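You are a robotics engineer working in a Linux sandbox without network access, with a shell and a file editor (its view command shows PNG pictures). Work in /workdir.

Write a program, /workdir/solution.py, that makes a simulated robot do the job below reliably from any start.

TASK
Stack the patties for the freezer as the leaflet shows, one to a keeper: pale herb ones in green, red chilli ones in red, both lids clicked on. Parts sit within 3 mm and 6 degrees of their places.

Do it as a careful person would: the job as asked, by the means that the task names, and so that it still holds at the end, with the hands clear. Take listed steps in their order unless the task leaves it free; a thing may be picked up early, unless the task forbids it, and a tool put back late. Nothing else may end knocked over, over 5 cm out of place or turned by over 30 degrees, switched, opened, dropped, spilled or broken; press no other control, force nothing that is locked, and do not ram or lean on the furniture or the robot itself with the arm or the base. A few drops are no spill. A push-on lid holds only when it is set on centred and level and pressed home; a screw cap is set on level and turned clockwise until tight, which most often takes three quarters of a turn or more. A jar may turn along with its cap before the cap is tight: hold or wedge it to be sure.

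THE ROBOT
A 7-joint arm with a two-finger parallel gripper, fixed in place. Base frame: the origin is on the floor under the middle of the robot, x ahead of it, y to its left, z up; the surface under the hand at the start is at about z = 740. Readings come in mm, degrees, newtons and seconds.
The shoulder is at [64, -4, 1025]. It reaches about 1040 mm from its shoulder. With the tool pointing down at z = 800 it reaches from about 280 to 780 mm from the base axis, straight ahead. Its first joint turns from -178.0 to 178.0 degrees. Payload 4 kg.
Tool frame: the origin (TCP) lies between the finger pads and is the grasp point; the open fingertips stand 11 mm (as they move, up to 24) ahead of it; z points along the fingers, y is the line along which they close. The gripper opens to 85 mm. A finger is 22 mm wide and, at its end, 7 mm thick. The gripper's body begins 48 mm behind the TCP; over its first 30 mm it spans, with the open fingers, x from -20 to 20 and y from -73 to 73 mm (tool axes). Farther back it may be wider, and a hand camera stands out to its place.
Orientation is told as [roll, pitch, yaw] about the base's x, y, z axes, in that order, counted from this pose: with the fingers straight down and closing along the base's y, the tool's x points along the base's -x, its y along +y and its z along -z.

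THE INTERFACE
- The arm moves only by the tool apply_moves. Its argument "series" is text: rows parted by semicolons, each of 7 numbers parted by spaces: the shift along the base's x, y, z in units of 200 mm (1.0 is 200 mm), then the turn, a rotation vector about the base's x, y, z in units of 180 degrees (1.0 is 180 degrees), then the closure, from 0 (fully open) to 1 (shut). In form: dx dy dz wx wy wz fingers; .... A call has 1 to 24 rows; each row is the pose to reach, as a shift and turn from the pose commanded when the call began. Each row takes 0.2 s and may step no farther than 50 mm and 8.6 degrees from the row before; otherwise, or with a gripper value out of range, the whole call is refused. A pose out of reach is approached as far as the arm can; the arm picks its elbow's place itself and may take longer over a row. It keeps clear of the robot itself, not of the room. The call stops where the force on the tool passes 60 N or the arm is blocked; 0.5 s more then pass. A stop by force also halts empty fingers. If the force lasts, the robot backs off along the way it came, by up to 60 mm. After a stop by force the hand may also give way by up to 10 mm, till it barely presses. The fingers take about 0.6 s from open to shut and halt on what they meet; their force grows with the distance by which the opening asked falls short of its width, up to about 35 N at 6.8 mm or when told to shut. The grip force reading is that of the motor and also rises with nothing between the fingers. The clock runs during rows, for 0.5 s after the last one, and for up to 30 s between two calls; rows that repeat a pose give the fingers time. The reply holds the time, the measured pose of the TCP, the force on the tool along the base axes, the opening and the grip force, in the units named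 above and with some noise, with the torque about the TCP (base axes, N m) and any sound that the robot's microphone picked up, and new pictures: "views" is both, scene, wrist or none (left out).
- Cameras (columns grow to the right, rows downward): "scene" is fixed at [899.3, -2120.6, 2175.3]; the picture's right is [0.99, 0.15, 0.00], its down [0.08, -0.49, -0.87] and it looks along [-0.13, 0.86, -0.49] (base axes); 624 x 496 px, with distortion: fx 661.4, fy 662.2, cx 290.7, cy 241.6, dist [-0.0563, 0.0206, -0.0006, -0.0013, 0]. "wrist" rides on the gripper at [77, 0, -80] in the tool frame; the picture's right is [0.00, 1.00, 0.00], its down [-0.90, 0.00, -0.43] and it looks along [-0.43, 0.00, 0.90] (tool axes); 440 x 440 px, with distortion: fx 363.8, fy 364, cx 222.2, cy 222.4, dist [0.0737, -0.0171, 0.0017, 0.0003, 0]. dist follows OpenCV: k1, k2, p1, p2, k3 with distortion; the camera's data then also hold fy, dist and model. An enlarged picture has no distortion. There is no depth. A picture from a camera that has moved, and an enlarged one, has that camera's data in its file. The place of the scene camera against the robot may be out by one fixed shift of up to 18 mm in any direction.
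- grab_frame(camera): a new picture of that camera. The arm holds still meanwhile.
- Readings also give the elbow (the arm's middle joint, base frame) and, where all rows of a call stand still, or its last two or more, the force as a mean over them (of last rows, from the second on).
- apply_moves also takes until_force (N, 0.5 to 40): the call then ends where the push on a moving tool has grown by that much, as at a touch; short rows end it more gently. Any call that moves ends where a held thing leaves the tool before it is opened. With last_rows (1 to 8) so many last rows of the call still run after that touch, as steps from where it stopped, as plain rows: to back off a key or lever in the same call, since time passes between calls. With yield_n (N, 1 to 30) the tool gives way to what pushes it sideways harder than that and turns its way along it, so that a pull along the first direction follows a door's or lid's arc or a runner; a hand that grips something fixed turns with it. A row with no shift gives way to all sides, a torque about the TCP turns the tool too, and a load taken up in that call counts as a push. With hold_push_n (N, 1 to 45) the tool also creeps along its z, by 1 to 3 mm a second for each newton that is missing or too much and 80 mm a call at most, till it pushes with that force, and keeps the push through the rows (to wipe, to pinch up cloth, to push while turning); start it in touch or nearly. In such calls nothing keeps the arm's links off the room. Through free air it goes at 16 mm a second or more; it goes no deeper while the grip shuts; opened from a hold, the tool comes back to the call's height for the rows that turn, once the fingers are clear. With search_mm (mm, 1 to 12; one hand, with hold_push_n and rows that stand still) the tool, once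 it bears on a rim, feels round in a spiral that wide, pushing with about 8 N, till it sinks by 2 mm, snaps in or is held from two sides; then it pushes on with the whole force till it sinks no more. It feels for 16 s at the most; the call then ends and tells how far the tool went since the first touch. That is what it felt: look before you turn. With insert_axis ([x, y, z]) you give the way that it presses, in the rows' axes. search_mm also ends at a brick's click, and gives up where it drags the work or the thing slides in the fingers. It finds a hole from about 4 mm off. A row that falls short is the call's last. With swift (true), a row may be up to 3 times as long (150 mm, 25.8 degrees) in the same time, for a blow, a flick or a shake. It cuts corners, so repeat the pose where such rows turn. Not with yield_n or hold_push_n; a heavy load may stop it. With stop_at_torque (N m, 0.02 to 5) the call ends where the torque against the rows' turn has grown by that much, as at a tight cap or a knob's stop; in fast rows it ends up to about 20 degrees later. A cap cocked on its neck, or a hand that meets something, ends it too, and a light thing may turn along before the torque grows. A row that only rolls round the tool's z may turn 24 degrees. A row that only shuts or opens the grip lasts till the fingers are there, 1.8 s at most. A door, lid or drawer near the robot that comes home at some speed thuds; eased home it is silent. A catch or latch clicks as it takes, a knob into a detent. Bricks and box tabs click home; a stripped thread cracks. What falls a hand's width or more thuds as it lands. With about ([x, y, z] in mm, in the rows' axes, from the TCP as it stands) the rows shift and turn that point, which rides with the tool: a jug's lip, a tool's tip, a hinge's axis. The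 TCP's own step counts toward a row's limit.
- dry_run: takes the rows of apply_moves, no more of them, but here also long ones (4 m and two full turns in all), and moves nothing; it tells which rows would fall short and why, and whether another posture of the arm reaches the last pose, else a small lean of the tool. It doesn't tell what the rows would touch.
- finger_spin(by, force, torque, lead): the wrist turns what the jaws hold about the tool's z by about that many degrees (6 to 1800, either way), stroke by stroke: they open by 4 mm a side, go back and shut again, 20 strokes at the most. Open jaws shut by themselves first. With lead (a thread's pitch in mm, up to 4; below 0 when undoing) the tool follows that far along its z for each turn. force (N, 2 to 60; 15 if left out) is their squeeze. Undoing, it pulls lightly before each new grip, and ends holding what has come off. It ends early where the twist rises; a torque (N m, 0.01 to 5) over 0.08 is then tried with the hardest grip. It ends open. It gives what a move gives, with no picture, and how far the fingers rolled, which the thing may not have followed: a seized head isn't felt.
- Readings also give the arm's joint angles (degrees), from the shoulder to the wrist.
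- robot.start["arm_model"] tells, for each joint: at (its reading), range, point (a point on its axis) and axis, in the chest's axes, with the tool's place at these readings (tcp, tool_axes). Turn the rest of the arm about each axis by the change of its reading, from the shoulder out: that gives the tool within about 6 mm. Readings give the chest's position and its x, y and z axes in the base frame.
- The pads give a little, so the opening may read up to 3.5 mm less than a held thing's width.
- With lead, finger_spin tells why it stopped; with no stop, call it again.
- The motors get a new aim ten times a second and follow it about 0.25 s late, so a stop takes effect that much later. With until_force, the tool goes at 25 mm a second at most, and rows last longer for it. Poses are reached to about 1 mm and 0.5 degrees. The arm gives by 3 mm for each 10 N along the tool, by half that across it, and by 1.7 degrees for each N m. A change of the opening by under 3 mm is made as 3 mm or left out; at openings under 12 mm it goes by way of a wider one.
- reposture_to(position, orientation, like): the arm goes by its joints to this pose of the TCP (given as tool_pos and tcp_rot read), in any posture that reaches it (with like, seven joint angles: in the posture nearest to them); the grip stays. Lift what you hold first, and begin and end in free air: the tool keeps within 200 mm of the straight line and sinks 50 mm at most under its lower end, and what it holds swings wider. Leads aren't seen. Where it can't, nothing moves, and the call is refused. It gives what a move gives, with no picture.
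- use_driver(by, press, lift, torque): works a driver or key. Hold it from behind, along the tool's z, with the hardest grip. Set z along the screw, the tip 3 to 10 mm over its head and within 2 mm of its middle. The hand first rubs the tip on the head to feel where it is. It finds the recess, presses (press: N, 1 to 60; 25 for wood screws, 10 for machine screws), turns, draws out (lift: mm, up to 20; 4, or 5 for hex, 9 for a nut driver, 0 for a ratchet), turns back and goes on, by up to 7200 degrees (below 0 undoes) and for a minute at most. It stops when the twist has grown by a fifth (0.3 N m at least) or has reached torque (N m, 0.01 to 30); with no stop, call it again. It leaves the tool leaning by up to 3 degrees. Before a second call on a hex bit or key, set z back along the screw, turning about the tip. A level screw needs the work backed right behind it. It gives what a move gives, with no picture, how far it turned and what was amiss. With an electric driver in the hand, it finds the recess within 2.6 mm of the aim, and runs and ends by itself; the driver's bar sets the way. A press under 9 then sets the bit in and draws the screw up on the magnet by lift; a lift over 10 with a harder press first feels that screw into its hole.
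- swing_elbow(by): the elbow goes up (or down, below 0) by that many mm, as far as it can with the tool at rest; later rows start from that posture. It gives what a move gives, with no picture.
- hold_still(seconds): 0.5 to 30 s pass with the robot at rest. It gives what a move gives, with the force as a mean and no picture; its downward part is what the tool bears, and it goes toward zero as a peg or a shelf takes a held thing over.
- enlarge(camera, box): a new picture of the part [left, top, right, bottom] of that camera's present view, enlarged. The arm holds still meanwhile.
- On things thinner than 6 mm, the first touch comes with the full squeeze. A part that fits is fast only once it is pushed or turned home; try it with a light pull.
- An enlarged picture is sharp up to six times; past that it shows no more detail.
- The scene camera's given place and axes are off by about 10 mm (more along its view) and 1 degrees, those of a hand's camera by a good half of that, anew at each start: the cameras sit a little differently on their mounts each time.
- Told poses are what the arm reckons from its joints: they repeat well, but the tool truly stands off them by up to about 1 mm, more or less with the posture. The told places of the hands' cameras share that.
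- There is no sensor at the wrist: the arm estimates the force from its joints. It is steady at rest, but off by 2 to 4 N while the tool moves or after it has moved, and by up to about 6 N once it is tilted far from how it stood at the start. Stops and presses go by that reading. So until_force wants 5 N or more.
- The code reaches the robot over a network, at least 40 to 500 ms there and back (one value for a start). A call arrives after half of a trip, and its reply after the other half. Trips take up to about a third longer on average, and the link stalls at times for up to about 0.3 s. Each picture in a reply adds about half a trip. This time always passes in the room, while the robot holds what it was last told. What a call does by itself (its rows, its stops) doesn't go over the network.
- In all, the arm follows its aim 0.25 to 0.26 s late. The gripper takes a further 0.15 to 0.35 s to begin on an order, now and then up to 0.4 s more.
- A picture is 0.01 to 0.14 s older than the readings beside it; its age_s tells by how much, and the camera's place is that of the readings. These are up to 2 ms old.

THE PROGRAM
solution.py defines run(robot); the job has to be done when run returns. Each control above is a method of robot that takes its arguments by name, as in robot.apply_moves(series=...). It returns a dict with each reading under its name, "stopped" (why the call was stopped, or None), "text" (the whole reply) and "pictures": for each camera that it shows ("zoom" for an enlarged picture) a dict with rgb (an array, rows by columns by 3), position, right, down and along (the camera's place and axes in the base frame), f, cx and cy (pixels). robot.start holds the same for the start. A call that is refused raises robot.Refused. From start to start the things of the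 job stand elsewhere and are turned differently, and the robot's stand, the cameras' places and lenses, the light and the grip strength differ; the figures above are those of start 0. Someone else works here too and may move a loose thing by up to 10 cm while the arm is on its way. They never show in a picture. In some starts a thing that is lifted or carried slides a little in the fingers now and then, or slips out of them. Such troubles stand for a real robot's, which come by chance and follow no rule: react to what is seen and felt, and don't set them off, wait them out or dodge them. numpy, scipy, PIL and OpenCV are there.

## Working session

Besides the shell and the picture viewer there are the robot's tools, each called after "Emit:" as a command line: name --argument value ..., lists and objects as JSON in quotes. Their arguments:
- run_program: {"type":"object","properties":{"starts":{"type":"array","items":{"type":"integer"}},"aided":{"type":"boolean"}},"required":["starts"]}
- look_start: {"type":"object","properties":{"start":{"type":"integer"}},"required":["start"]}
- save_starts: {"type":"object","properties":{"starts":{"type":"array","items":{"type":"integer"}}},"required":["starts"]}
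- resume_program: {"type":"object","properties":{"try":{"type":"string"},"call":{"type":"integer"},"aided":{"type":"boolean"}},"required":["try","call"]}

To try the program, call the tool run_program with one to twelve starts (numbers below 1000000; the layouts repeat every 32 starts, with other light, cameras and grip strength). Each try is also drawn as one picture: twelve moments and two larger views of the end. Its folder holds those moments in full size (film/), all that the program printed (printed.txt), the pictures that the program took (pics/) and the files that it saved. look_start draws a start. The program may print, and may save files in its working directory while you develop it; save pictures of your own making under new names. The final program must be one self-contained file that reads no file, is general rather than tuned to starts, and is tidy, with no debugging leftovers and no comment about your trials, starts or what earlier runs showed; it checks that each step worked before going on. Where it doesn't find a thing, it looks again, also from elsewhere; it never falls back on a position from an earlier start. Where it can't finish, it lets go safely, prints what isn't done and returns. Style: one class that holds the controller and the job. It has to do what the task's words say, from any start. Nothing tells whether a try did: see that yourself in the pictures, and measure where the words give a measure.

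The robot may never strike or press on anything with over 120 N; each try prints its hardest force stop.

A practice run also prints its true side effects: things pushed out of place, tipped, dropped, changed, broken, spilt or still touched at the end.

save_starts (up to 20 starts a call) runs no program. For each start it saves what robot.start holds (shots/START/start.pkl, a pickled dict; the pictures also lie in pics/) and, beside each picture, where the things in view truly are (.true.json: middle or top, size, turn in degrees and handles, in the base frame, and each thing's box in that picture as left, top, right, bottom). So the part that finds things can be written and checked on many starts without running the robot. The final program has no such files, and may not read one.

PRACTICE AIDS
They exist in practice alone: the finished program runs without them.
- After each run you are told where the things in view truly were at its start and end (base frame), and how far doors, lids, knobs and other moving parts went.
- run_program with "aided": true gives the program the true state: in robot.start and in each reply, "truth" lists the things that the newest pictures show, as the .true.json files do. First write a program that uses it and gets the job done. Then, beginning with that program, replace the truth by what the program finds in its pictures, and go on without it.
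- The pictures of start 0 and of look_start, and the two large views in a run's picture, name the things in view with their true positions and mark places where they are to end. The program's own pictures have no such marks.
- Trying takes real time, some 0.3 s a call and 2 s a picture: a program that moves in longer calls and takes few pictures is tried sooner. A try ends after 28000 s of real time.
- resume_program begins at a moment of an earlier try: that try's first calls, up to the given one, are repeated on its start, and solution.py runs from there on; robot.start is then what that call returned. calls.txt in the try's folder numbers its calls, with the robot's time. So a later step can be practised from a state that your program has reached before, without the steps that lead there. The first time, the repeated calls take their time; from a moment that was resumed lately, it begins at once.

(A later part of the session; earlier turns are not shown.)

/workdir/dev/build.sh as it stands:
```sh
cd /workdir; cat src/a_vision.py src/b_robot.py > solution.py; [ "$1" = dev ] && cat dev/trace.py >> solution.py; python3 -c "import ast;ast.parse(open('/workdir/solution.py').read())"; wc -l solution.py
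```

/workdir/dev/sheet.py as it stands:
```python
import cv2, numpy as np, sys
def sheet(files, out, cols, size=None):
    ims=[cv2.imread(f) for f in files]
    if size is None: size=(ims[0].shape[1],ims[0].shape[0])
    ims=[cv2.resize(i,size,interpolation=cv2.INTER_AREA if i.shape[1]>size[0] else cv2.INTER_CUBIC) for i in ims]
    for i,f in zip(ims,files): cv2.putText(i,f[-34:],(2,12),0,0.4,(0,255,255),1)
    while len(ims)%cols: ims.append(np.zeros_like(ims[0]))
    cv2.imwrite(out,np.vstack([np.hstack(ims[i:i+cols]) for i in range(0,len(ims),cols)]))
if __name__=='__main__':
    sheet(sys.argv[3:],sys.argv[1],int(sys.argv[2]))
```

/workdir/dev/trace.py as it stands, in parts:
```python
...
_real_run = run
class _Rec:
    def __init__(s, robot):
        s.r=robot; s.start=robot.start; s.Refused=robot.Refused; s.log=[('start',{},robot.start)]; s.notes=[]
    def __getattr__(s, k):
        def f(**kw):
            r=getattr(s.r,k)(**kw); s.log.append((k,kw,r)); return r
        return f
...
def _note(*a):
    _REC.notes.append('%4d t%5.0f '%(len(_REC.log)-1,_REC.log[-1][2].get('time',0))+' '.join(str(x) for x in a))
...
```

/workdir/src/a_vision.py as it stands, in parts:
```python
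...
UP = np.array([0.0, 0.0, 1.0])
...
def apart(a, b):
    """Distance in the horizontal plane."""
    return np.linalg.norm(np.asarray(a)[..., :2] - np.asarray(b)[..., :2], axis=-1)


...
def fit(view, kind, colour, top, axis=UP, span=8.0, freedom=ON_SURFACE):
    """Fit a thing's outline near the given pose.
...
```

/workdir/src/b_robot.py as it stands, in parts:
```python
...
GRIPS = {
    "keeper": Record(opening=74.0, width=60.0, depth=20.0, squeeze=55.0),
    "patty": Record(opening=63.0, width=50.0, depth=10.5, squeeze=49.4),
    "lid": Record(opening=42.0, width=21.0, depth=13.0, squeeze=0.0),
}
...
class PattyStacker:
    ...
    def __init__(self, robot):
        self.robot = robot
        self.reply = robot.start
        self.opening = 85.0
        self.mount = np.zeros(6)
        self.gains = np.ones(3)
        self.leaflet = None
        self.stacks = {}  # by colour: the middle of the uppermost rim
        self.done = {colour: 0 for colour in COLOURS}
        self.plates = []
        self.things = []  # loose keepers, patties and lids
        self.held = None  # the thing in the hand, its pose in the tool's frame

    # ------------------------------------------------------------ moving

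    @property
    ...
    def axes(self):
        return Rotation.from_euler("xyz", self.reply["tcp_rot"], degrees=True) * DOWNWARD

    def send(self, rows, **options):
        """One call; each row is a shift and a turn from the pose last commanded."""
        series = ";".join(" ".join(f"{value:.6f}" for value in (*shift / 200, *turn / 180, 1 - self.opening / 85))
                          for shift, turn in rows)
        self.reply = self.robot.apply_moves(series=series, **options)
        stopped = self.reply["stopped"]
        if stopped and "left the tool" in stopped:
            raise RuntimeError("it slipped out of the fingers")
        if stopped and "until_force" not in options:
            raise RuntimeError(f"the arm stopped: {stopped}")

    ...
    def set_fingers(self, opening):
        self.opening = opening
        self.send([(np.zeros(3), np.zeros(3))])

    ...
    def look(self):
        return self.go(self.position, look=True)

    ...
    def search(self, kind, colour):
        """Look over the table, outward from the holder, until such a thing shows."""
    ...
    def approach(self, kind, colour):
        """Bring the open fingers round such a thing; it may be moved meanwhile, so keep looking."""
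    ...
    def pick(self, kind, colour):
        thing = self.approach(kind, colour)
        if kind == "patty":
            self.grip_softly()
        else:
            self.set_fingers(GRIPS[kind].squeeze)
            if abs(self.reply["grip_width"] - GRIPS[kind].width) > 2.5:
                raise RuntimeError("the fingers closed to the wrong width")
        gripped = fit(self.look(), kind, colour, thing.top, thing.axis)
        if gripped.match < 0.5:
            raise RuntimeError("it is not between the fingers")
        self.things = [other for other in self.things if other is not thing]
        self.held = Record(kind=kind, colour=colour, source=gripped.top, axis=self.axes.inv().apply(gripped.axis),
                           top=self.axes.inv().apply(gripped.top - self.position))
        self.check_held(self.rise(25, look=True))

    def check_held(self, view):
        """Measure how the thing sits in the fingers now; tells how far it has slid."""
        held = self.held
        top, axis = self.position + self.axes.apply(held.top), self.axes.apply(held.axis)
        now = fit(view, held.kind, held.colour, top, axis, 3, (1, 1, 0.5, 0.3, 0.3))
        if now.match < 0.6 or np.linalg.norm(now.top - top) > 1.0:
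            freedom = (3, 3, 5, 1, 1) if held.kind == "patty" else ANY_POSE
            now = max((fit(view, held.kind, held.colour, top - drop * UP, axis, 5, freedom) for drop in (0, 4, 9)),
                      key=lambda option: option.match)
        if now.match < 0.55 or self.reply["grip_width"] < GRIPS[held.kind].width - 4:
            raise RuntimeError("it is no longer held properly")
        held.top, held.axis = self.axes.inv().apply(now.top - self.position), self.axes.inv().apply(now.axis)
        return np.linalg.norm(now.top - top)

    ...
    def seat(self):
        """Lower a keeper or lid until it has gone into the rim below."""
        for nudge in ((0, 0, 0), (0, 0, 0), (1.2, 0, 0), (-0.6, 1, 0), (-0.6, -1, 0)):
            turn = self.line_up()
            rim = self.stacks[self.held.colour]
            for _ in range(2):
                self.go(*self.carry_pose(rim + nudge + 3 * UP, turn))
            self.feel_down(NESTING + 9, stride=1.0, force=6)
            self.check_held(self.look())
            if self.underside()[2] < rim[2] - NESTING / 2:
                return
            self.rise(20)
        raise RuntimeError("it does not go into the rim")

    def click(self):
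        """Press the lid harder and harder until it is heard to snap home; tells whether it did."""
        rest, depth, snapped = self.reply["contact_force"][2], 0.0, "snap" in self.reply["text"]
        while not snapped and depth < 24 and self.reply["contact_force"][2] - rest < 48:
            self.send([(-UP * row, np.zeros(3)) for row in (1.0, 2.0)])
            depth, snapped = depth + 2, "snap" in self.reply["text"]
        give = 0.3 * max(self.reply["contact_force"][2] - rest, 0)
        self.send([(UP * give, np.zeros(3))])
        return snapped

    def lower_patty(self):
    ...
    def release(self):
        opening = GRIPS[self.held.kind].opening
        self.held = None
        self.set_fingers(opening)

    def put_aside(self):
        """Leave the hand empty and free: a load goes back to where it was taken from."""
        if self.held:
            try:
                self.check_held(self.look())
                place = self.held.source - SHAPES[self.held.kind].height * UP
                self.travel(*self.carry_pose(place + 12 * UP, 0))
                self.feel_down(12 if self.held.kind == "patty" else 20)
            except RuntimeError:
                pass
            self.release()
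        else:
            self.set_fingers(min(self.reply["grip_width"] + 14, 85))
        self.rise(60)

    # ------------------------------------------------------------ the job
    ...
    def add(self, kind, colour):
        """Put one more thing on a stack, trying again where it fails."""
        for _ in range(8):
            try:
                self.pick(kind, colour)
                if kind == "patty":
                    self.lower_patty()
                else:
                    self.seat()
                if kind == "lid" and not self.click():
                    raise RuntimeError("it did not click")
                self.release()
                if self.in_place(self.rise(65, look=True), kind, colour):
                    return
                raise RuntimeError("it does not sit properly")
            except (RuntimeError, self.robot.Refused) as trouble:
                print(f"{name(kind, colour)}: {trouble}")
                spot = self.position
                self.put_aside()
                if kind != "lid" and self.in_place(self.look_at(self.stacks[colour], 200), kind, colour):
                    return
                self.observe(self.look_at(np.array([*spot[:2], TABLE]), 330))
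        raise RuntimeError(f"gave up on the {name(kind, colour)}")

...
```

```bash
cd /workdir && sed -n 285,320p src/b_robot.py; cat runs/023_start0/printed.txt; sed -n 255,278p runs/023_start0/calls.txt | cut -c1-260; ls runs/023_start0/pics | sed -n 150,200p | tr '\n' ' '; du -sh runs/023_start0; df -h . | tail -1
```

```text
            sightings += [(view, ring) for ring in find_rings(view, polar(radius + 100, angle, 0), 350, 14)]
        if not sightings:
            raise RuntimeError("the holder was not found")
        self.mount, rings, _ = solve_mount(sightings)
        holder = np.array([*rings.mean(0), HOLDER.top])
        views += [self.look_down(620, bearing(holder) + turn) for turn in (32, 0, -32)]
        self.gains = white_balance(views[-3:])
        for view in views:
            develop(view, self.mount, self.gains)
        self.leaflet = find_leaflet(views)
        sightings += [(view, ring) for view in views[-3:] for ring in find_rings(view, holder, 150, 0)]
        self.calibrate(holder, sightings)
        for view in views:
            develop(view, self.mount, self.gains)
        self.leaflet = find_leaflet(views)
        for view in views + views:
            self.observe(view)

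    def calibrate(self, holder, sightings):
        for _ in range(3):
            for turn, lean, distance, aside in ((-70, 10, 300, 0.15), (0, 5, 230, 0), (70, 10, 300, -0.15), (20, 25, 240, 0)):
                view = self.look_at(holder, distance, turn, lean, aside)
                sightings += [(view, ring) for ring in find_rings(view, holder, 180, 14)]
            if len(sightings) < 6:
                continue
            mount, rings, misfit = solve_mount(sightings)
            if misfit < 0.4:
                self.mount = mount
                self.stacks = {colour: np.array([*ring, HOLDER.top + SHAPES["ring"].height])
                               for colour, ring in zip(COLOURS, rings)}
                return
            holder, sightings = np.mean([ring.top for _, ring in sightings[-2:]], 0), []
        raise RuntimeError("the pictures of the holder do not agree")

    def search(self, kind, colour):
        """Look over the table, outward from the holder, until such a thing shows."""
green lid: it is no longer held properly
green lid: none was found
green lid: none was found
green lid: none was found
green lid: none was found
green lid: none was found
green lid: none was found
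green lid: none was found
Stopped: gave up on the green lid. Not stacked: green lid, red lid.
255 563.3 s apply_moves
256 564.7 s apply_moves
257 566.3 s apply_moves
258 570.2 s apply_moves
259 572.4 s apply_moves
260 573.8 s apply_moves
261 575.1 s apply_moves
262 578.5 s apply_moves
263 580.0 s apply_moves
264 581.4 s apply_moves
265 583.7 s apply_moves
266 586.0 s apply_moves
267 587.4 s apply_moves
268 588.6 s apply_moves
269 591.1 s apply_moves
270 592.6 s apply_moves
271 594.2 s apply_moves
272 595.8 s apply_moves
273 597.2 s apply_moves
274 599.6 s apply_moves
275 603.2 s apply_moves
276 607.5 s apply_moves
277 612.5 s apply_moves
278 617.8 s apply_moves
164_wrist.png 166_wrist.json 166_wrist.png 167_wrist.json 167_wrist.png 169_wrist.json 169_wrist.png 170_wrist.json 170_wrist.png 175_wrist.json 175_wrist.png 176_wrist.json 176_wrist.png 179_wrist.json 179_wrist.png 180_wrist.json 180_wrist.png 184_wrist.json 184_wrist.png 186_wrist.json 186_wrist.png 187_wrist.json 187_wrist.png 189_wrist.json 189_wrist.png 190_wrist.json 190_wrist.png 194_wrist.json 194_wrist.png 195_wrist.json 195_wrist.png 197_wrist.json 197_wrist.png 199_wrist.json 199_wrist.png 203_wrist.json 203_wrist.png 205_wrist.json 205_wrist.png 207_wrist.json 207_wrist.png 208_wrist.json 208_wrist.png 210_wrist.json 210_wrist.png 214_wrist.json 214_wrist.png 215_wrist.json 215_wrist.png 217_wrist.json 217_wrist.png 75M	runs/023_start0
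/dev/vda        252G  2.1G   80G   3% /
```

View /workdir/runs/023_start0/film.png

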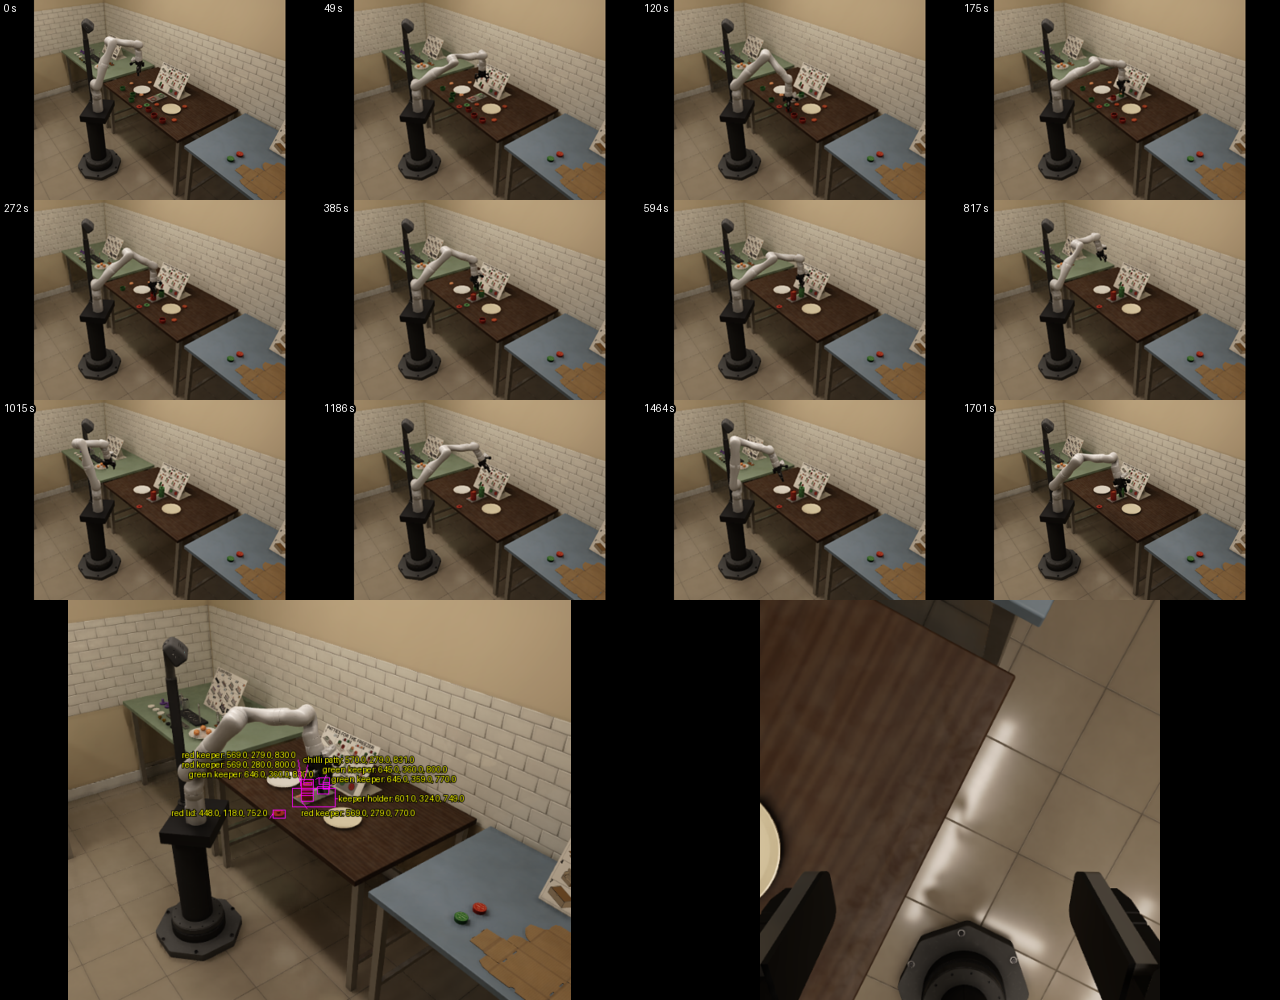

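```bash
cd /workdir && ls runs/023_start0/pics | grep png | awk -F_ '$1>=250 && $1<=278' | tr '\n' ' '; python3 dev/sheet.py /tmp/s.png 4 $(ls runs/023_start0/pics/*.png | awk -F/ '{split($4,a,"_"); if (a[1]>=252 && a[1]<=275) print}')
```

```text
251_wrist.png 252_wrist.png 253_wrist.png 254_wrist.png 278_wrist.png 
```

View /tmp/s.png

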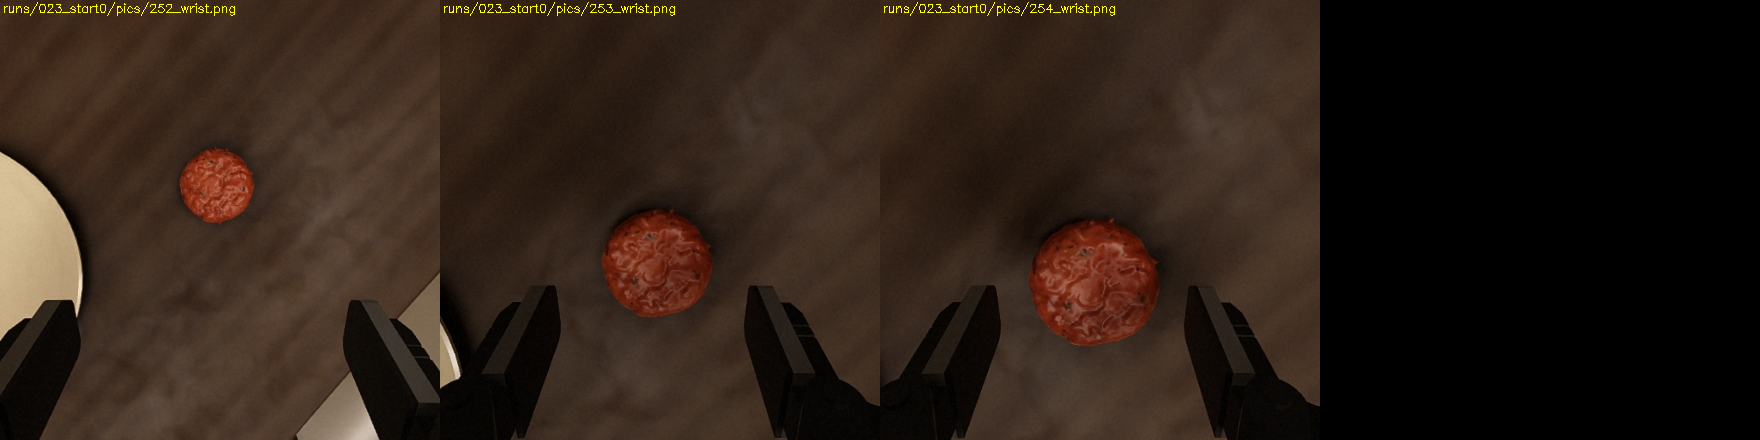

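```bash
cd /workdir && ls runs/023_start0/pics | grep png | awk -F_ '$1>=250 && $1<=345{print $1}' | tr '\n' ' '; cat runs/023_start0/pics/278_wrist.json; python3 dev/sheet.py /tmp/s.png 4 $(ls runs/023_start0/pics/*.png | awk -F/ '{split($4,a,"_"); if (a[1]>=293 && a[1]<=322) print}')
```

```text
251 252 253 254 278 279 282 283 287 289 290 291 292 297 298 299 300 304 306 307 311 312 316 317 318 319 321 324 326 327 329 331 335 337 338 339 340 343 345 {"position": [869.9, -75.9, 863.4], "right": [-0.0944, -0.9955, 0.0042], "down": [-0.9682, 0.0927, 0.2321], "along": [-0.2315, 0.0178, -0.9727], "f": 363.8, "cx": 222.2, "cy": 222.4, "fy": 364.0, "dist": [0.0737, -0.0171, 0.0017, 0.0003, 0], "model": "radial", "age_s": 0.108}
```

View /tmp/s.png

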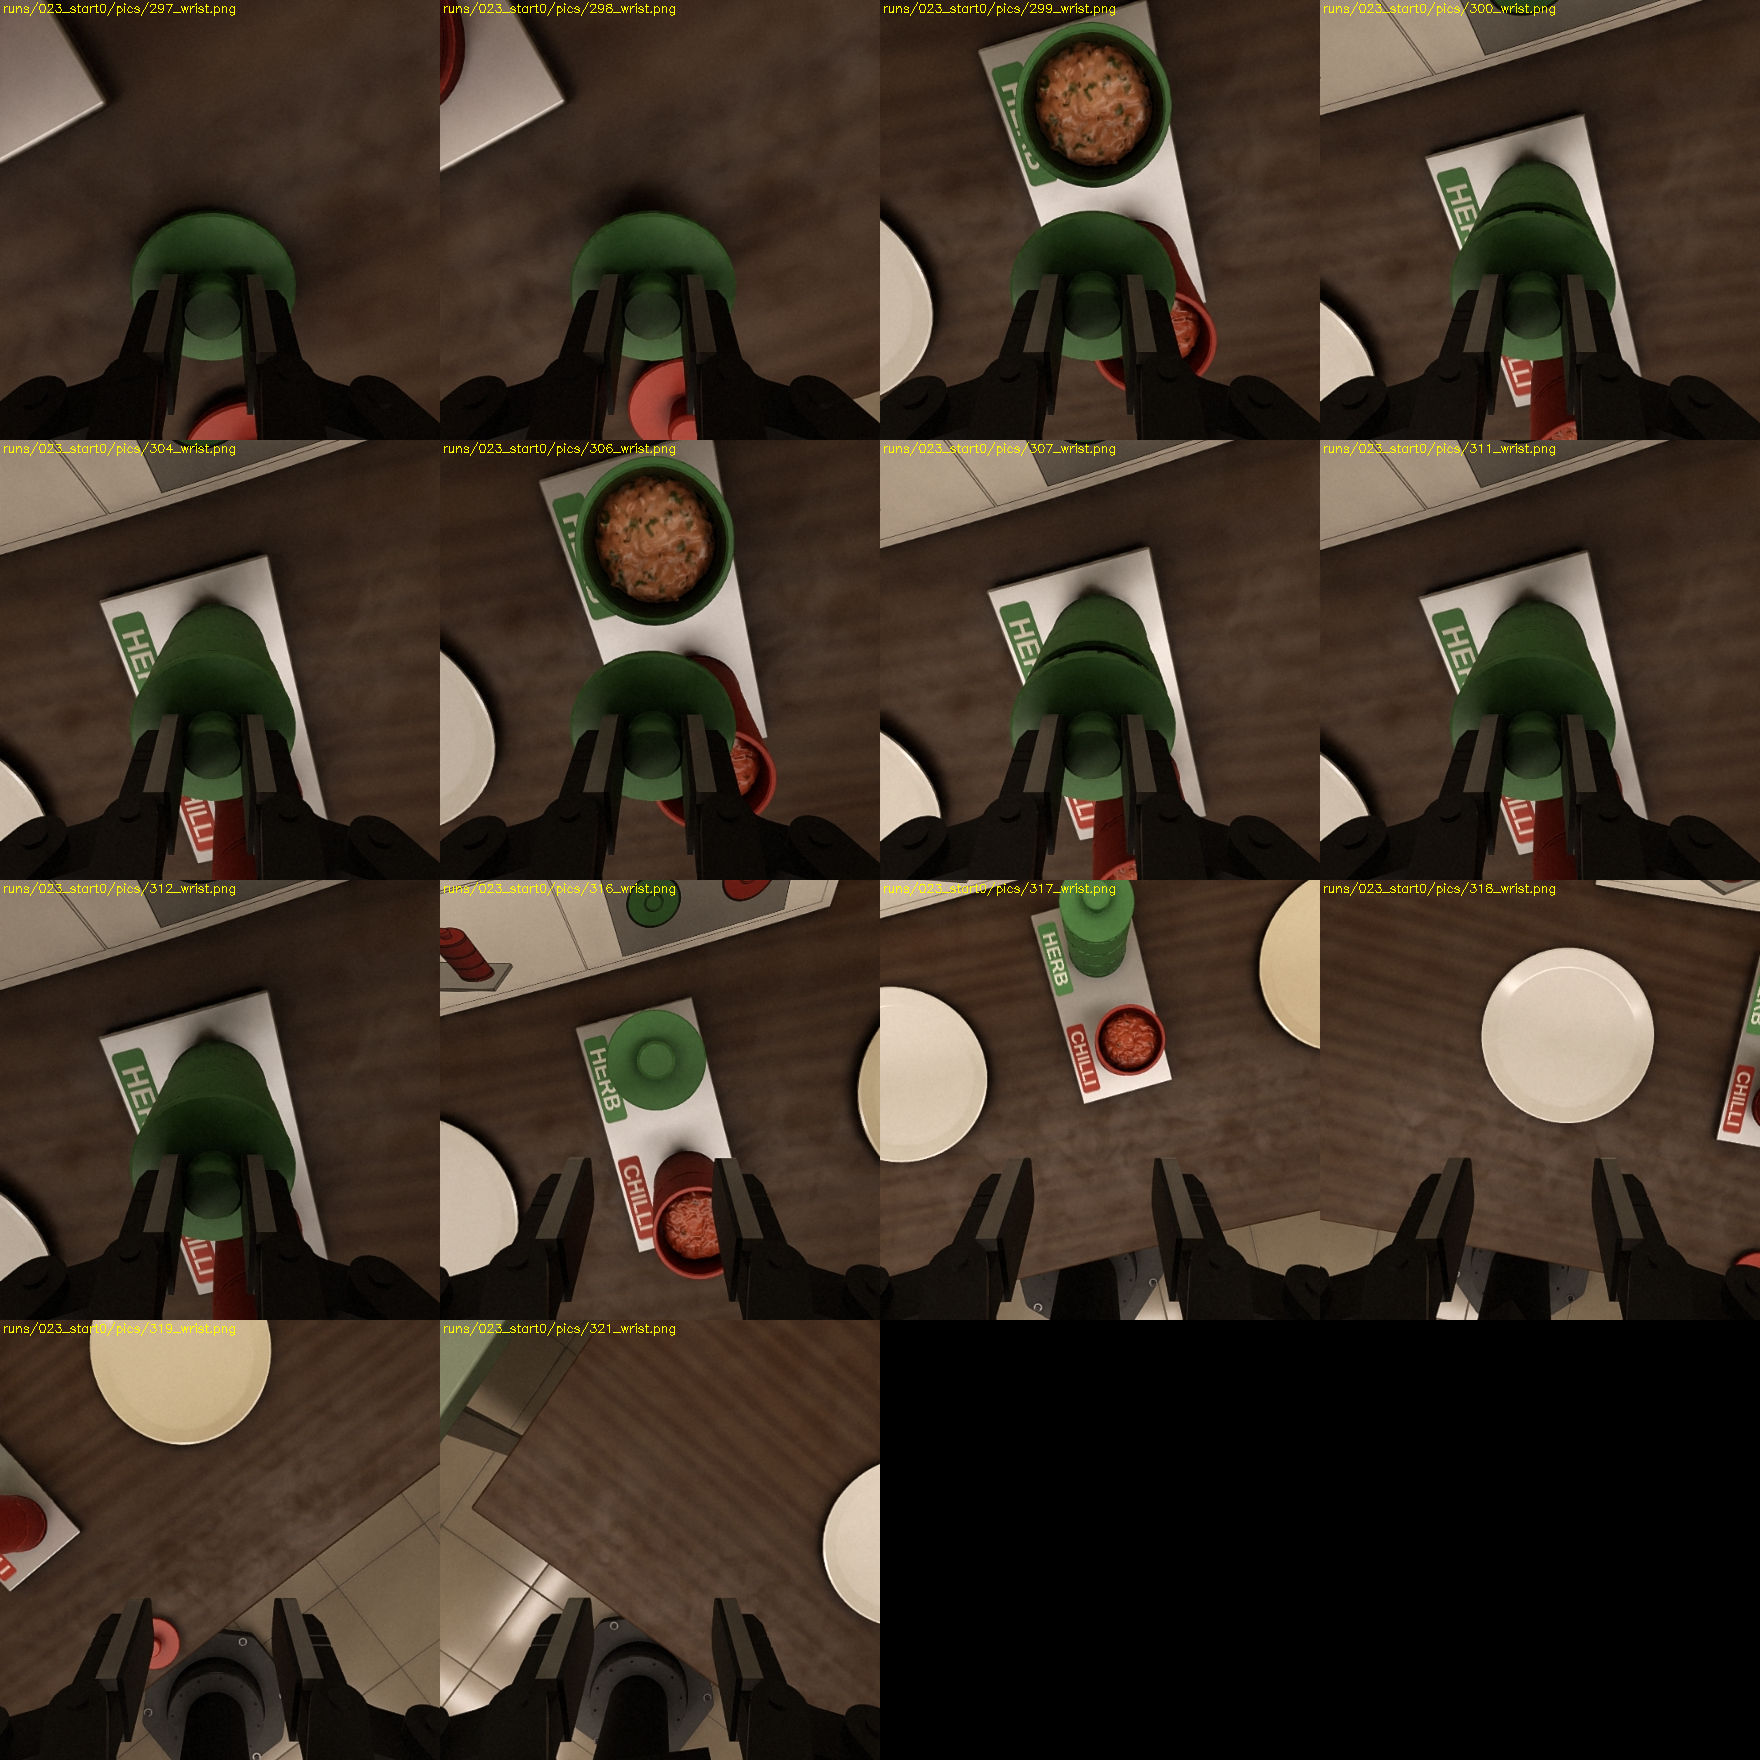

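```bash
cd /workdir && python3 - <<'E'
import re
p='src/b_robot.py'; s=open(p).read()
s=s.replace('''        self.held = None  # the thing in the hand, its pose in the tool's frame
''','''        self.held = None  # the thing in the hand, its pose in the tool's frame
        self.snapped = False  # whether the lid last taken has been heard to click
''')
s=s.replace('''        stopped = self.reply["stopped"]
        if stopped and "left the tool" in stopped:
''','''        self.snapped |= "snap" in self.reply["text"]
        stopped = self.reply["stopped"]
        if stopped and "left the tool" in stopped:
            self.held = None
''')
s=s.replace('''        held = self.held
        top, axis = self.position + self.axes.apply(held.top), self.axes.apply(held.axis)
        now = fit(''','''        held = self.held
        if self.reply["grip_width"] < GRIPS[held.kind].width - 4:
            self.held = None
            raise RuntimeError("it has gone from the fingers")
        top, axis = self.position + self.axes.apply(held.top), self.axes.apply(held.axis)
        if held.kind == "lid" and apart(top, self.stacks[held.colour]) < 30:
            return 0.0  # its edge does not show against a stack of the same colour
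        now = fit(''')
s=s.replace('''        if now.match < 0.55 or self.reply["grip_width"] < GRIPS[held.kind].width - 4:
''','''        if now.match < 0.55:
''')
s=s.replace('''        rest, depth, snapped = self.reply["contact_force"][2], 0.0, "snap" in self.reply["text"]
        while not snapped and depth < 24 and self.reply["contact_force"][2] - rest < 48:
            self.send([(-UP * row, np.zeros(3)) for row in (1.0, 2.0)])
            depth, snapped = depth + 2, "snap" in self.reply["text"]
        give = 0.3 * max(self.reply["contact_force"][2] - rest, 0)
        self.send([(UP * give, np.zeros(3))])
        return snapped
''','''        depth = 0.0
        while not self.snapped and depth < 24 and self.reply["contact_force"][2] < 50:
            self.send([(-UP * row, np.zeros(3)) for row in (1.0, 2.0)])
            depth += 2
        self.send([(UP * 0.3 * max(self.reply["contact_force"][2] - 5, 0), np.zeros(3))])
        return self.snapped
''')
s=s.replace('''        thing = self.approach(kind, colour)
        if kind == "patty":''','''        thing = self.approach(kind, colour)
        self.snapped = False
        if kind == "patty":''')
s=s.replace('''            try:
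                self.check_held(self.look())
                place = self.held.source''','''            try:
                place = self.held.source''')
s=s.replace('''                pass
            self.release()
        else:
            self.set_fingers(min(self.reply["grip_width"] + 14, 85))
''','''                pass
        self.held = None
        self.set_fingers(min(self.reply["grip_width"] + 14, 85))
''')
s=s.replace('''        for _ in range(8):
            try:
                self.pick(kind, colour)''','''        for _ in range(8):
            self.search(kind, colour)
            try:
                self.pick(kind, colour)''')
open(p,'w').write(s)
p='dev/trace.py'; s=open(p).read()
s=s.replace('''r=getattr(s.r,k)(**kw); s.log.append((k,kw,r)); return r''','''r=getattr(s.r,k)(**kw); s.log.append((k,kw,_slim(r)))
            if r.get('stopped') and 'until_force' not in kw or 'heard' in r.get('text',''): _note('EVENT',r.get('stopped'),[l for l in r['text'].split('\\n') if 'heard' in l],r['tool_pos'],r['contact_force'])
            return r''')
s=s.replace("s.log=[('start',{},robot.start)]","s.log=[('start',{},_slim(robot.start))]")
s=s.replace("class _Rec:","""def _slim(r):
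    r=dict(r)
    if r.get('pictures'): r['pictures']={c:{k:v for k,v in p.items() if k!='rgb'} for c,p in r['pictures'].items()}
    return r
class _Rec:""")
open(p,'w').write(s)
E
sh dev/build.sh dev
```

```text
1009 solution.py
```

Emit:
run_program --starts '[0,1,2,3,4,5]' --aided true

```text
start 0: the program ran to its end; ended at 1080 s after 572 calls; force stops 0; side effects: none; picture: runs/024_start0/film.png
truly, at the start (base frame, mm): keeper holder middle [601.0, 324.0, 749.0], turned -133.0 degrees; green keeper middle [338.0, 328.0, 758.0], turned 135.0 degrees; herb patty middle [473.0, 662.0, 749.0], turned 123.0 degrees; green keeper middle [348.0, 218.0, 758.0], turned 43.0 degrees; herb patty middle [264.0, 604.0, 749.0], turned -171.0 degrees; green keeper middle [197.0, 451.0, 758.0], turned -16.0 degrees; herb patty middle [428.0, 351.0, 749.0], turned 115.0 degrees; red keeper middle [553.0, 59.0, 758.0], turned 141.0 degrees; chilli patty middle [902.0, 182.0, 749.0], turned 114.0 degrees; red keeper middle [621.0, -38.0, 758.0], turned 14.0 degrees; chilli patty middle [814.0, -72.0, 749.0], turned -174.0 degrees; red keeper middle [708.0, -108.0, 758.0], turned -156.0 degrees; chilli patty middle [618.0, 180.0, 749.0], turned 158.0 degrees; green lid middle [518.0, 160.0, 752.0], turned 45.0 degrees; red lid middle [448.0, 118.0, 752.0], turned 139.0 degrees; patty plate middle [412.0, 471.0, 747.0], turned 138.0 degrees
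truly, at the end (base frame, mm): keeper holder middle [601.0, 324.0, 749.0], turned -133.0 degrees; green keeper middle [645.0, 359.0, 770.0], turned 115.0 degrees; green keeper middle [645.0, 360.0, 800.0], turned 37.0 degrees; herb patty middle [263.0, 605.0, 749.0], turned -169.0 degrees; green keeper middle [646.0, 360.0, 830.0], turned -58.0 degrees; red keeper middle [570.0, 279.0, 770.0], turned 164.0 degrees; red keeper middle [570.0, 279.0, 800.0], turned 46.0 degrees; chilli patty middle [814.0, -72.0, 749.0], turned -174.0 degrees; red keeper middle [571.0, 279.0, 830.0], turned -118.0 degrees; green lid middle [518.0, 160.0, 752.0], turned 45.0 degrees; red lid middle [448.0, 118.0, 752.0], turned 139.0 degrees; patty plate middle [412.0, 471.0, 747.0], turned 138.0 degrees
herb patty: it slipped out of the fingers
herb patty: the fingers get no hold on it
herb patty: the fingers get no hold on it
herb patty: the fingers get no hold on it
herb patty: the fingers get no hold on it
herb patty: the fingers get no hold on it
herb patty: the fingers get no hold on it
herb patty: the fingers get no hold on it
Stopped: gave up on the herb patty. Not stacked: herb patty, green lid, chilli patty, red lid.

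start 1: the program ran to its end; ended at 1023 s after 416 calls; force stops 0; side effects: none; picture: runs/024_start1/film.png
truly, at the start (base frame, mm): keeper holder middle [529.0, 294.0, 749.0], turned -37.0 degrees; green keeper middle [308.0, 323.0, 758.0], turned -121.0 degrees; herb patty middle [282.0, 418.0, 749.0], turned 49.0 degrees; green keeper middle [571.0, 446.0, 758.0], turned 35.0 degrees; herb patty middle [442.0, 518.0, 754.0], turned -156.0 degrees; green keeper middle [154.0, 545.0, 758.0], turned -178.0 degrees; herb patty middle [380.0, 407.0, 749.0], turned 163.0 degrees; red keeper middle [590.0, 63.0, 758.0], turned -16.0 degrees; chilli patty middle [928.0, 235.0, 749.0], turned -72.0 degrees; red keeper middle [642.0, 373.0, 758.0], turned -136.0 degrees; chilli patty middle [786.0, 119.0, 754.0], turned -130.0 degrees; red keeper middle [749.0, -89.0, 758.0], turned 110.0 degrees; chilli patty middle [746.0, 189.0, 754.0], turned -95.0 degrees; green lid middle [385.0, 213.0, 752.0], turned 136.0 degrees; red lid middle [483.0, 169.0, 752.0], turned 27.0 degrees; patty plate middle [400.0, 543.0, 747.0], turned 134.0 degrees
truly, at the end (base frame, mm): keeper holder middle [529.0, 294.0, 749.0], turned -37.0 degrees; green keeper middle [488.0, 333.0, 800.0], turned -135.0 degrees; green keeper middle [488.0, 333.0, 770.0], turned 30.0 degrees; green keeper middle [488.0, 334.0, 830.0], turned 137.0 degrees; red keeper middle [578.0, 267.0, 800.0], turned 4.0 degrees; red keeper middle [577.0, 267.0, 770.0], turned -142.0 degrees; red keeper middle [578.0, 266.0, 830.0], turned 145.0 degrees; green lid middle [488.0, 334.0, 854.0], turned 141.0 degrees; red lid middle [483.0, 169.0, 752.0], turned 27.0 degrees
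green keeper: it is no longer held properly
green keeper: it is no longer held properly
herb patty: it does not sit properly
green keeper: it is no longer held properly
green lid: the arm fell short of its aim
Stopped: none was found. Not stacked: green lid, red lid.

start 2: the program ran to its end; ended at 778 s after 305 calls; force stops 0; side effects: none; picture: runs/024_start2/film.png
truly, at the start (base frame, mm): keeper holder middle [470.0, 351.0, 749.0], turned -48.0 degrees; green keeper middle [233.0, 305.0, 758.0], turned 111.0 degrees; herb patty middle [122.0, 504.0, 749.0], turned -54.0 degrees; green keeper middle [205.0, 407.0, 758.0], turned 127.0 degrees; herb patty middle [339.0, 499.0, 754.0], turned -155.0 degrees; green keeper middle [128.0, 348.0, 758.0], turned -135.0 degrees; herb patty middle [410.0, 691.0, 749.0], turned 87.0 degrees; red keeper middle [425.0, 111.0, 758.0], turned -89.0 degrees; chilli patty middle [504.0, 164.0, 749.0], turned 46.0 degrees; red keeper middle [539.0, 19.0, 758.0], turned -9.0 degrees; chilli patty middle [798.0, 210.0, 749.0], turned 112.0 degrees; chilli patty middle [745.0, -13.0, 749.0], turned 161.0 degrees; green lid middle [393.0, 239.0, 752.0], turned -124.0 degrees; red lid middle [289.0, 184.0, 752.0], turned 154.0 degrees; patty plate middle [297.0, 523.0, 747.0], turned 135.0 degrees
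truly, at the end (base frame, mm): keeper holder middle [470.0, 351.0, 749.0], turned -48.0 degrees; green keeper middle [438.0, 396.0, 770.0], turned 97.0 degrees; green keeper middle [438.0, 396.0, 800.0], turned 104.0 degrees; green keeper middle [439.0, 396.0, 830.0], turned -167.0 degrees; red keeper middle [513.0, 314.0, 770.0], turned -69.0 degrees; red keeper middle [513.0, 315.0, 800.0], turned 24.0 degrees; red keeper middle [513.0, 316.0, 830.0], turned -134.0 degrees; chilli patty middle [513.0, 317.0, 831.0], turned -162.0 degrees; green lid middle [439.0, 396.0, 854.0], turned -79.0 degrees; red lid middle [289.0, 184.0, 752.0], turned 154.0 degrees
green keeper: it is no longer held properly
green lid: the arm fell short of its aim
Stopped: none was found. Not stacked: green lid, red lid.

start 3: the program ran to its end; ended at 1111 s after 399 calls; force stops 0; side effects: none; picture: runs/024_start3/film.png
truly, at the start (base frame, mm): keeper holder middle [493.0, -50.0, 749.0], turned -90.0 degrees; green keeper middle [375.0, 11.0, 758.0], turned 151.0 degrees; herb patty middle [342.0, 155.0, 749.0], turned 176.0 degrees; green keeper middle [602.0, 39.0, 758.0], turned 3.0 degrees; herb patty middle [568.0, 379.0, 749.0], turned 85.0 degrees; green keeper middle [342.0, 313.0, 758.0], turned 151.0 degrees; herb patty middle [656.0, 237.0, 749.0], turned -156.0 degrees; red keeper middle [358.0, -189.0, 758.0], turned -126.0 degrees; red keeper middle [329.0, -291.0, 758.0], turned 94.0 degrees; chilli patty middle [597.0, -46.0, 749.0], turned -16.0 degrees; red keeper middle [382.0, -376.0, 758.0], turned 101.0 degrees; green lid middle [328.0, -81.0, 752.0], turned 98.0 degrees; red lid middle [613.0, -165.0, 752.0], turned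 172.0 degrees; patty plate middle [530.0, 210.0, 747.0], turned 90.0 degrees
truly, at the end (base frame, mm): keeper holder middle [493.0, -50.0, 749.0], turned -90.0 degrees; green keeper middle [500.0, 4.0, 800.0], turned 149.0 degrees; green keeper middle [500.0, 5.0, 770.0], turned 17.0 degrees; herb patty middle [568.0, 379.0, 749.0], turned 85.0 degrees; green keeper middle [500.0, 3.0, 830.0], turned 103.0 degrees; red keeper middle [500.0, -106.0, 770.0], turned -107.0 degrees; chilli patty middle [502.0, -105.0, 801.0], turned -117.0 degrees; red keeper middle [500.0, -106.0, 800.0], turned 130.0 degrees; red keeper middle [426.0, -260.0, 765.0], turned 104.0 degrees; chilli patty middle [396.0, -489.0, 749.0], turned -162.0 degrees; green lid middle [328.0, -81.0, 752.0], turned 98.0 degrees; red lid middle [613.0, -165.0, 752.0], turned 172.0 degrees; patty plate middle [530.0, -310.0, 747.0], turned 90.0 degrees
herb patty: it does not sit properly
chilli patty: it does not sit properly
red keeper: it slipped out of the fingers
red keeper: it could not be approached
red keeper: it could not be approached
red keeper: it could not be approached
red keeper: it could not be approached
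red keeper: it could not be approached
red keeper: it could not be approached
red keeper: it could not be approached
Stopped: gave up on the red keeper. Not stacked: herb patty, green lid, red keeper, chilli patty, red lid.

start 4: the program ran to its end; ended at 685 s after 312 calls; force stops 0; side effects: none; picture: runs/024_start4/film.png
truly, at the start (base frame, mm): keeper holder middle [591.0, 236.0, 749.0], turned -37.0 degrees; green keeper middle [395.0, 257.0, 758.0], turned 134.0 degrees; herb patty middle [303.0, 534.0, 749.0], turned -57.0 degrees; green keeper middle [316.0, 320.0, 758.0], turned -107.0 degrees; herb patty middle [521.0, 500.0, 755.0], turned -82.0 degrees; green keeper middle [216.0, 484.0, 758.0], turned -65.0 degrees; herb patty middle [449.0, 410.0, 755.0], turned 46.0 degrees; red keeper middle [615.0, 49.0, 758.0], turned 135.0 degrees; chilli patty middle [775.0, 222.0, 749.0], turned 28.0 degrees; red keeper middle [675.0, -13.0, 758.0], turned -154.0 degrees; chilli patty middle [910.0, 162.0, 749.0], turned -172.0 degrees; red keeper middle [793.0, -120.0, 758.0], turned 114.0 degrees; chilli patty middle [635.0, 357.0, 749.0], turned -111.0 degrees; green lid middle [465.0, 180.0, 752.0], turned -179.0 degrees; red lid middle [537.0, 95.0, 752.0], turned 26.0 degrees; patty plate middle [482.0, 458.0, 747.0], turned 137.0 degrees
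truly, at the end (base frame, mm): keeper holder middle [591.0, 236.0, 749.0], turned -37.0 degrees; green keeper middle [551.0, 276.0, 770.0], turned 126.0 degrees; green keeper middle [551.0, 276.0, 800.0], turned -128.0 degrees; green keeper middle [551.0, 277.0, 830.0], turned -108.0 degrees; red keeper middle [640.0, 209.0, 770.0], turned 149.0 degrees; red keeper middle [640.0, 208.0, 800.0], turned -133.0 degrees; chilli patty middle [641.0, 207.0, 831.0], turned -176.0 degrees; red keeper middle [640.0, 208.0, 830.0], turned 143.0 degrees; green lid middle [551.0, 277.0, 854.0], turned -156.0 degrees; red lid middle [537.0, 95.0, 752.0], turned 26.0 degrees
green lid: the arm fell short of its aim
Stopped: none was found. Not stacked: green lid, red lid.

start 5: the program ran to its end; ended at 723 s after 314 calls; force stops 0; side effects: none; picture: runs/024_start5/film.png
truly, at the start (base frame, mm): keeper holder middle [624.0, 305.0, 749.0], turned 135.0 degrees; green keeper middle [443.0, 341.0, 758.0], turned -142.0 degrees; herb patty middle [498.0, 525.0, 754.0], turned 131.0 degrees; green keeper middle [380.0, 277.0, 758.0], turned 53.0 degrees; herb patty middle [415.0, 634.0, 749.0], turned 29.0 degrees; green keeper middle [344.0, 374.0, 758.0], turned 114.0 degrees; herb patty middle [284.0, 561.0, 749.0], turned -143.0 degrees; chilli patty middle [797.0, 281.0, 749.0], turned 130.0 degrees; red keeper middle [909.0, -82.0, 758.0], turned -118.0 degrees; chilli patty middle [955.0, 26.0, 749.0], turned 58.0 degrees; red keeper middle [779.0, -43.0, 758.0], turned 143.0 degrees; chilli patty middle [710.0, 7.0, 749.0], turned 133.0 degrees; green lid middle [469.0, 216.0, 752.0], turned 112.0 degrees; red lid middle [567.0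, 153.0, 752.0], turned -131.0 degrees; patty plate middle [508.0, 502.0, 747.0], turned 137.0 degrees
truly, at the end (base frame, mm): keeper holder middle [624.0, 305.0, 749.0], turned 135.0 degrees; green keeper middle [658.0, 262.0, 770.0], turned -160.0 degrees; green keeper middle [659.0, 263.0, 800.0], turned 38.0 degrees; green keeper middle [659.0, 263.0, 830.0], turned 84.0 degrees; red keeper middle [579.0, 339.0, 770.0], turned -176.0 degrees; red keeper middle [579.0, 340.0, 830.0], turned -79.0 degrees; chilli patty middle [579.0, 340.0, 831.0], turned 89.0 degrees; red keeper middle [579.0, 340.0, 800.0], turned -180.0 degrees; green lid middle [659.0, 263.0, 854.0], turned 108.0 degrees; red lid middle [567.0, 153.0, 752.0], turned -131.0 degrees
green lid: the arm fell short of its aim
Stopped: none was found. Not stacked: green lid, red lid.
```

```bash
cd /workdir && ls runs/024_start4; grep -n -A12 "plan_delivery" runs/024_start4/notes.txt | tail -14 | cut -c1-200; echo; grep -n -B7 -A3 -E "EVENT" runs/024_start0/notes.txt | head -30| cut -c1-220; grep -E "RAISED|grip_softly" runs/024_start0/notes.txt | head -12 | cut -c1-200
```

```text
calls.txt
film
film.png
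notes.txt
pics
printed.txt
solution.py
160- 249 t  504 sight (<>,<green lid [464.5, 179.0, 764.0] tilt0 m1.00 s1.00>,40) -> 0.54 
161- 250 t  506 sight (<>,<green lid [464.2, 178.9, 764.0] tilt0 m1.00 s1.00>,25) -> 0.36 
162- 255 t  513 check_held (<>) -> 0.39 w21.1 f38.3 err [-0.7, -1.6, 0.2] tilt 0/0
163: 255 t  513 plan_delivery ([550.6, 276.1, 848.0]) -> (0,0) 
164- 256 t  516 check_held (<>) -> 0.82 w21.1 f38.0 err [0.2, -0.7, 0.1] tilt 0/0
165- 256 t  516 sight_rim (<>,green,50) -> 0.27 
166- 257 t  518 check_held (<>) -> 0.00 w21.1 f38.0 err [-0.2, -0.6, -0.2] tilt 0/0
167- 261 t  525 check_held (<>) -> 0.00 w21.1 f37.5 err [0.3, -0.5, 0.5] tilt 0/0
168- 261 t  525 seat () -> None depth -4.5
169- 269 t  533 EVENT None ['heard: snap'] [551.3, 277.8, 876.6] [-5.0, -3.1, 22.1]
170- 270 t  534 click () -> True 
171- 274 t  539 put_aside () -> None 
172- 309 t  680 add RAISED RuntimeError('none was found')
173- 311 t  684 put_aside () -> None 

125- 184 t  440 check_held (<>) -> 0.56 w58.8 f17.0 err [-0.3, 0.9, 0.9] tilt 0/0
126- 184 t  440 seat () -> None depth -5.1
127- 186 t  444 in_place (<>,keeper,red) -> True 
128- 186 t  444 add (keeper,red) -> None elbow [324.9, 113.0, 1332.0] joints [24, 43, -9, 67, 7, 70, -4]
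129- 187 t  448 plan_grasp (<green patty [263.4, 604.5, 759.0] tilt0 m1.00 s1.00>) -> (0,6) 
130- 188 t  452 sight (<>,<green patty [263.6, 604.1, 759.0] tilt0 m1.00 s1.00>,40) -> 0.50 
131- 189 t  453 sight (<>,<green patty [263.1, 603.9, 759.0] tilt0 m1.00 s1.00>,25) -> 0.53 
132: 198 t  467 EVENT stopped in row 1: the held thing left the tool; the commanded pose is now the measured one [] [262.6, 602.6, 768.6] [0.7, 2.1, -0.6]
133- 198 t  467 grip_softly RAISED RuntimeError('it slipped out of the fingers')
134- 200 t  470 put_aside () -> None 
135- 201 t  474 in_place (<>,patty,green) -> False 
  53 t  153 grip_softly () -> None asked 49.40 f2.2
  70 t  188 grip_softly () -> None asked 49.40 f1.3
 122 t  302 grip_softly () -> None asked 49.40 f0.5
 140 t  341 grip_softly () -> None asked 49.40 f1.3
 198 t  467 grip_softly RAISED RuntimeError('it slipped out of the fingers')
 249 t  548 grip_softly RAISED RuntimeError('the fingers get no hold on it')
 300 t  630 grip_softly RAISED RuntimeError('the fingers get no hold on it')
 355 t  721 grip_softly RAISED RuntimeError('the fingers get no hold on it')
 406 t  802 grip_softly RAISED RuntimeError('the fingers get no hold on it')
 463 t  900 grip_softly RAISED RuntimeError('the fingers get no hold on it')
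 514 t  982 grip_softly RAISED RuntimeError('the fingers get no hold on it')
 565 t 1063 grip_softly RAISED RuntimeError('the fingers get no hold on it')
```

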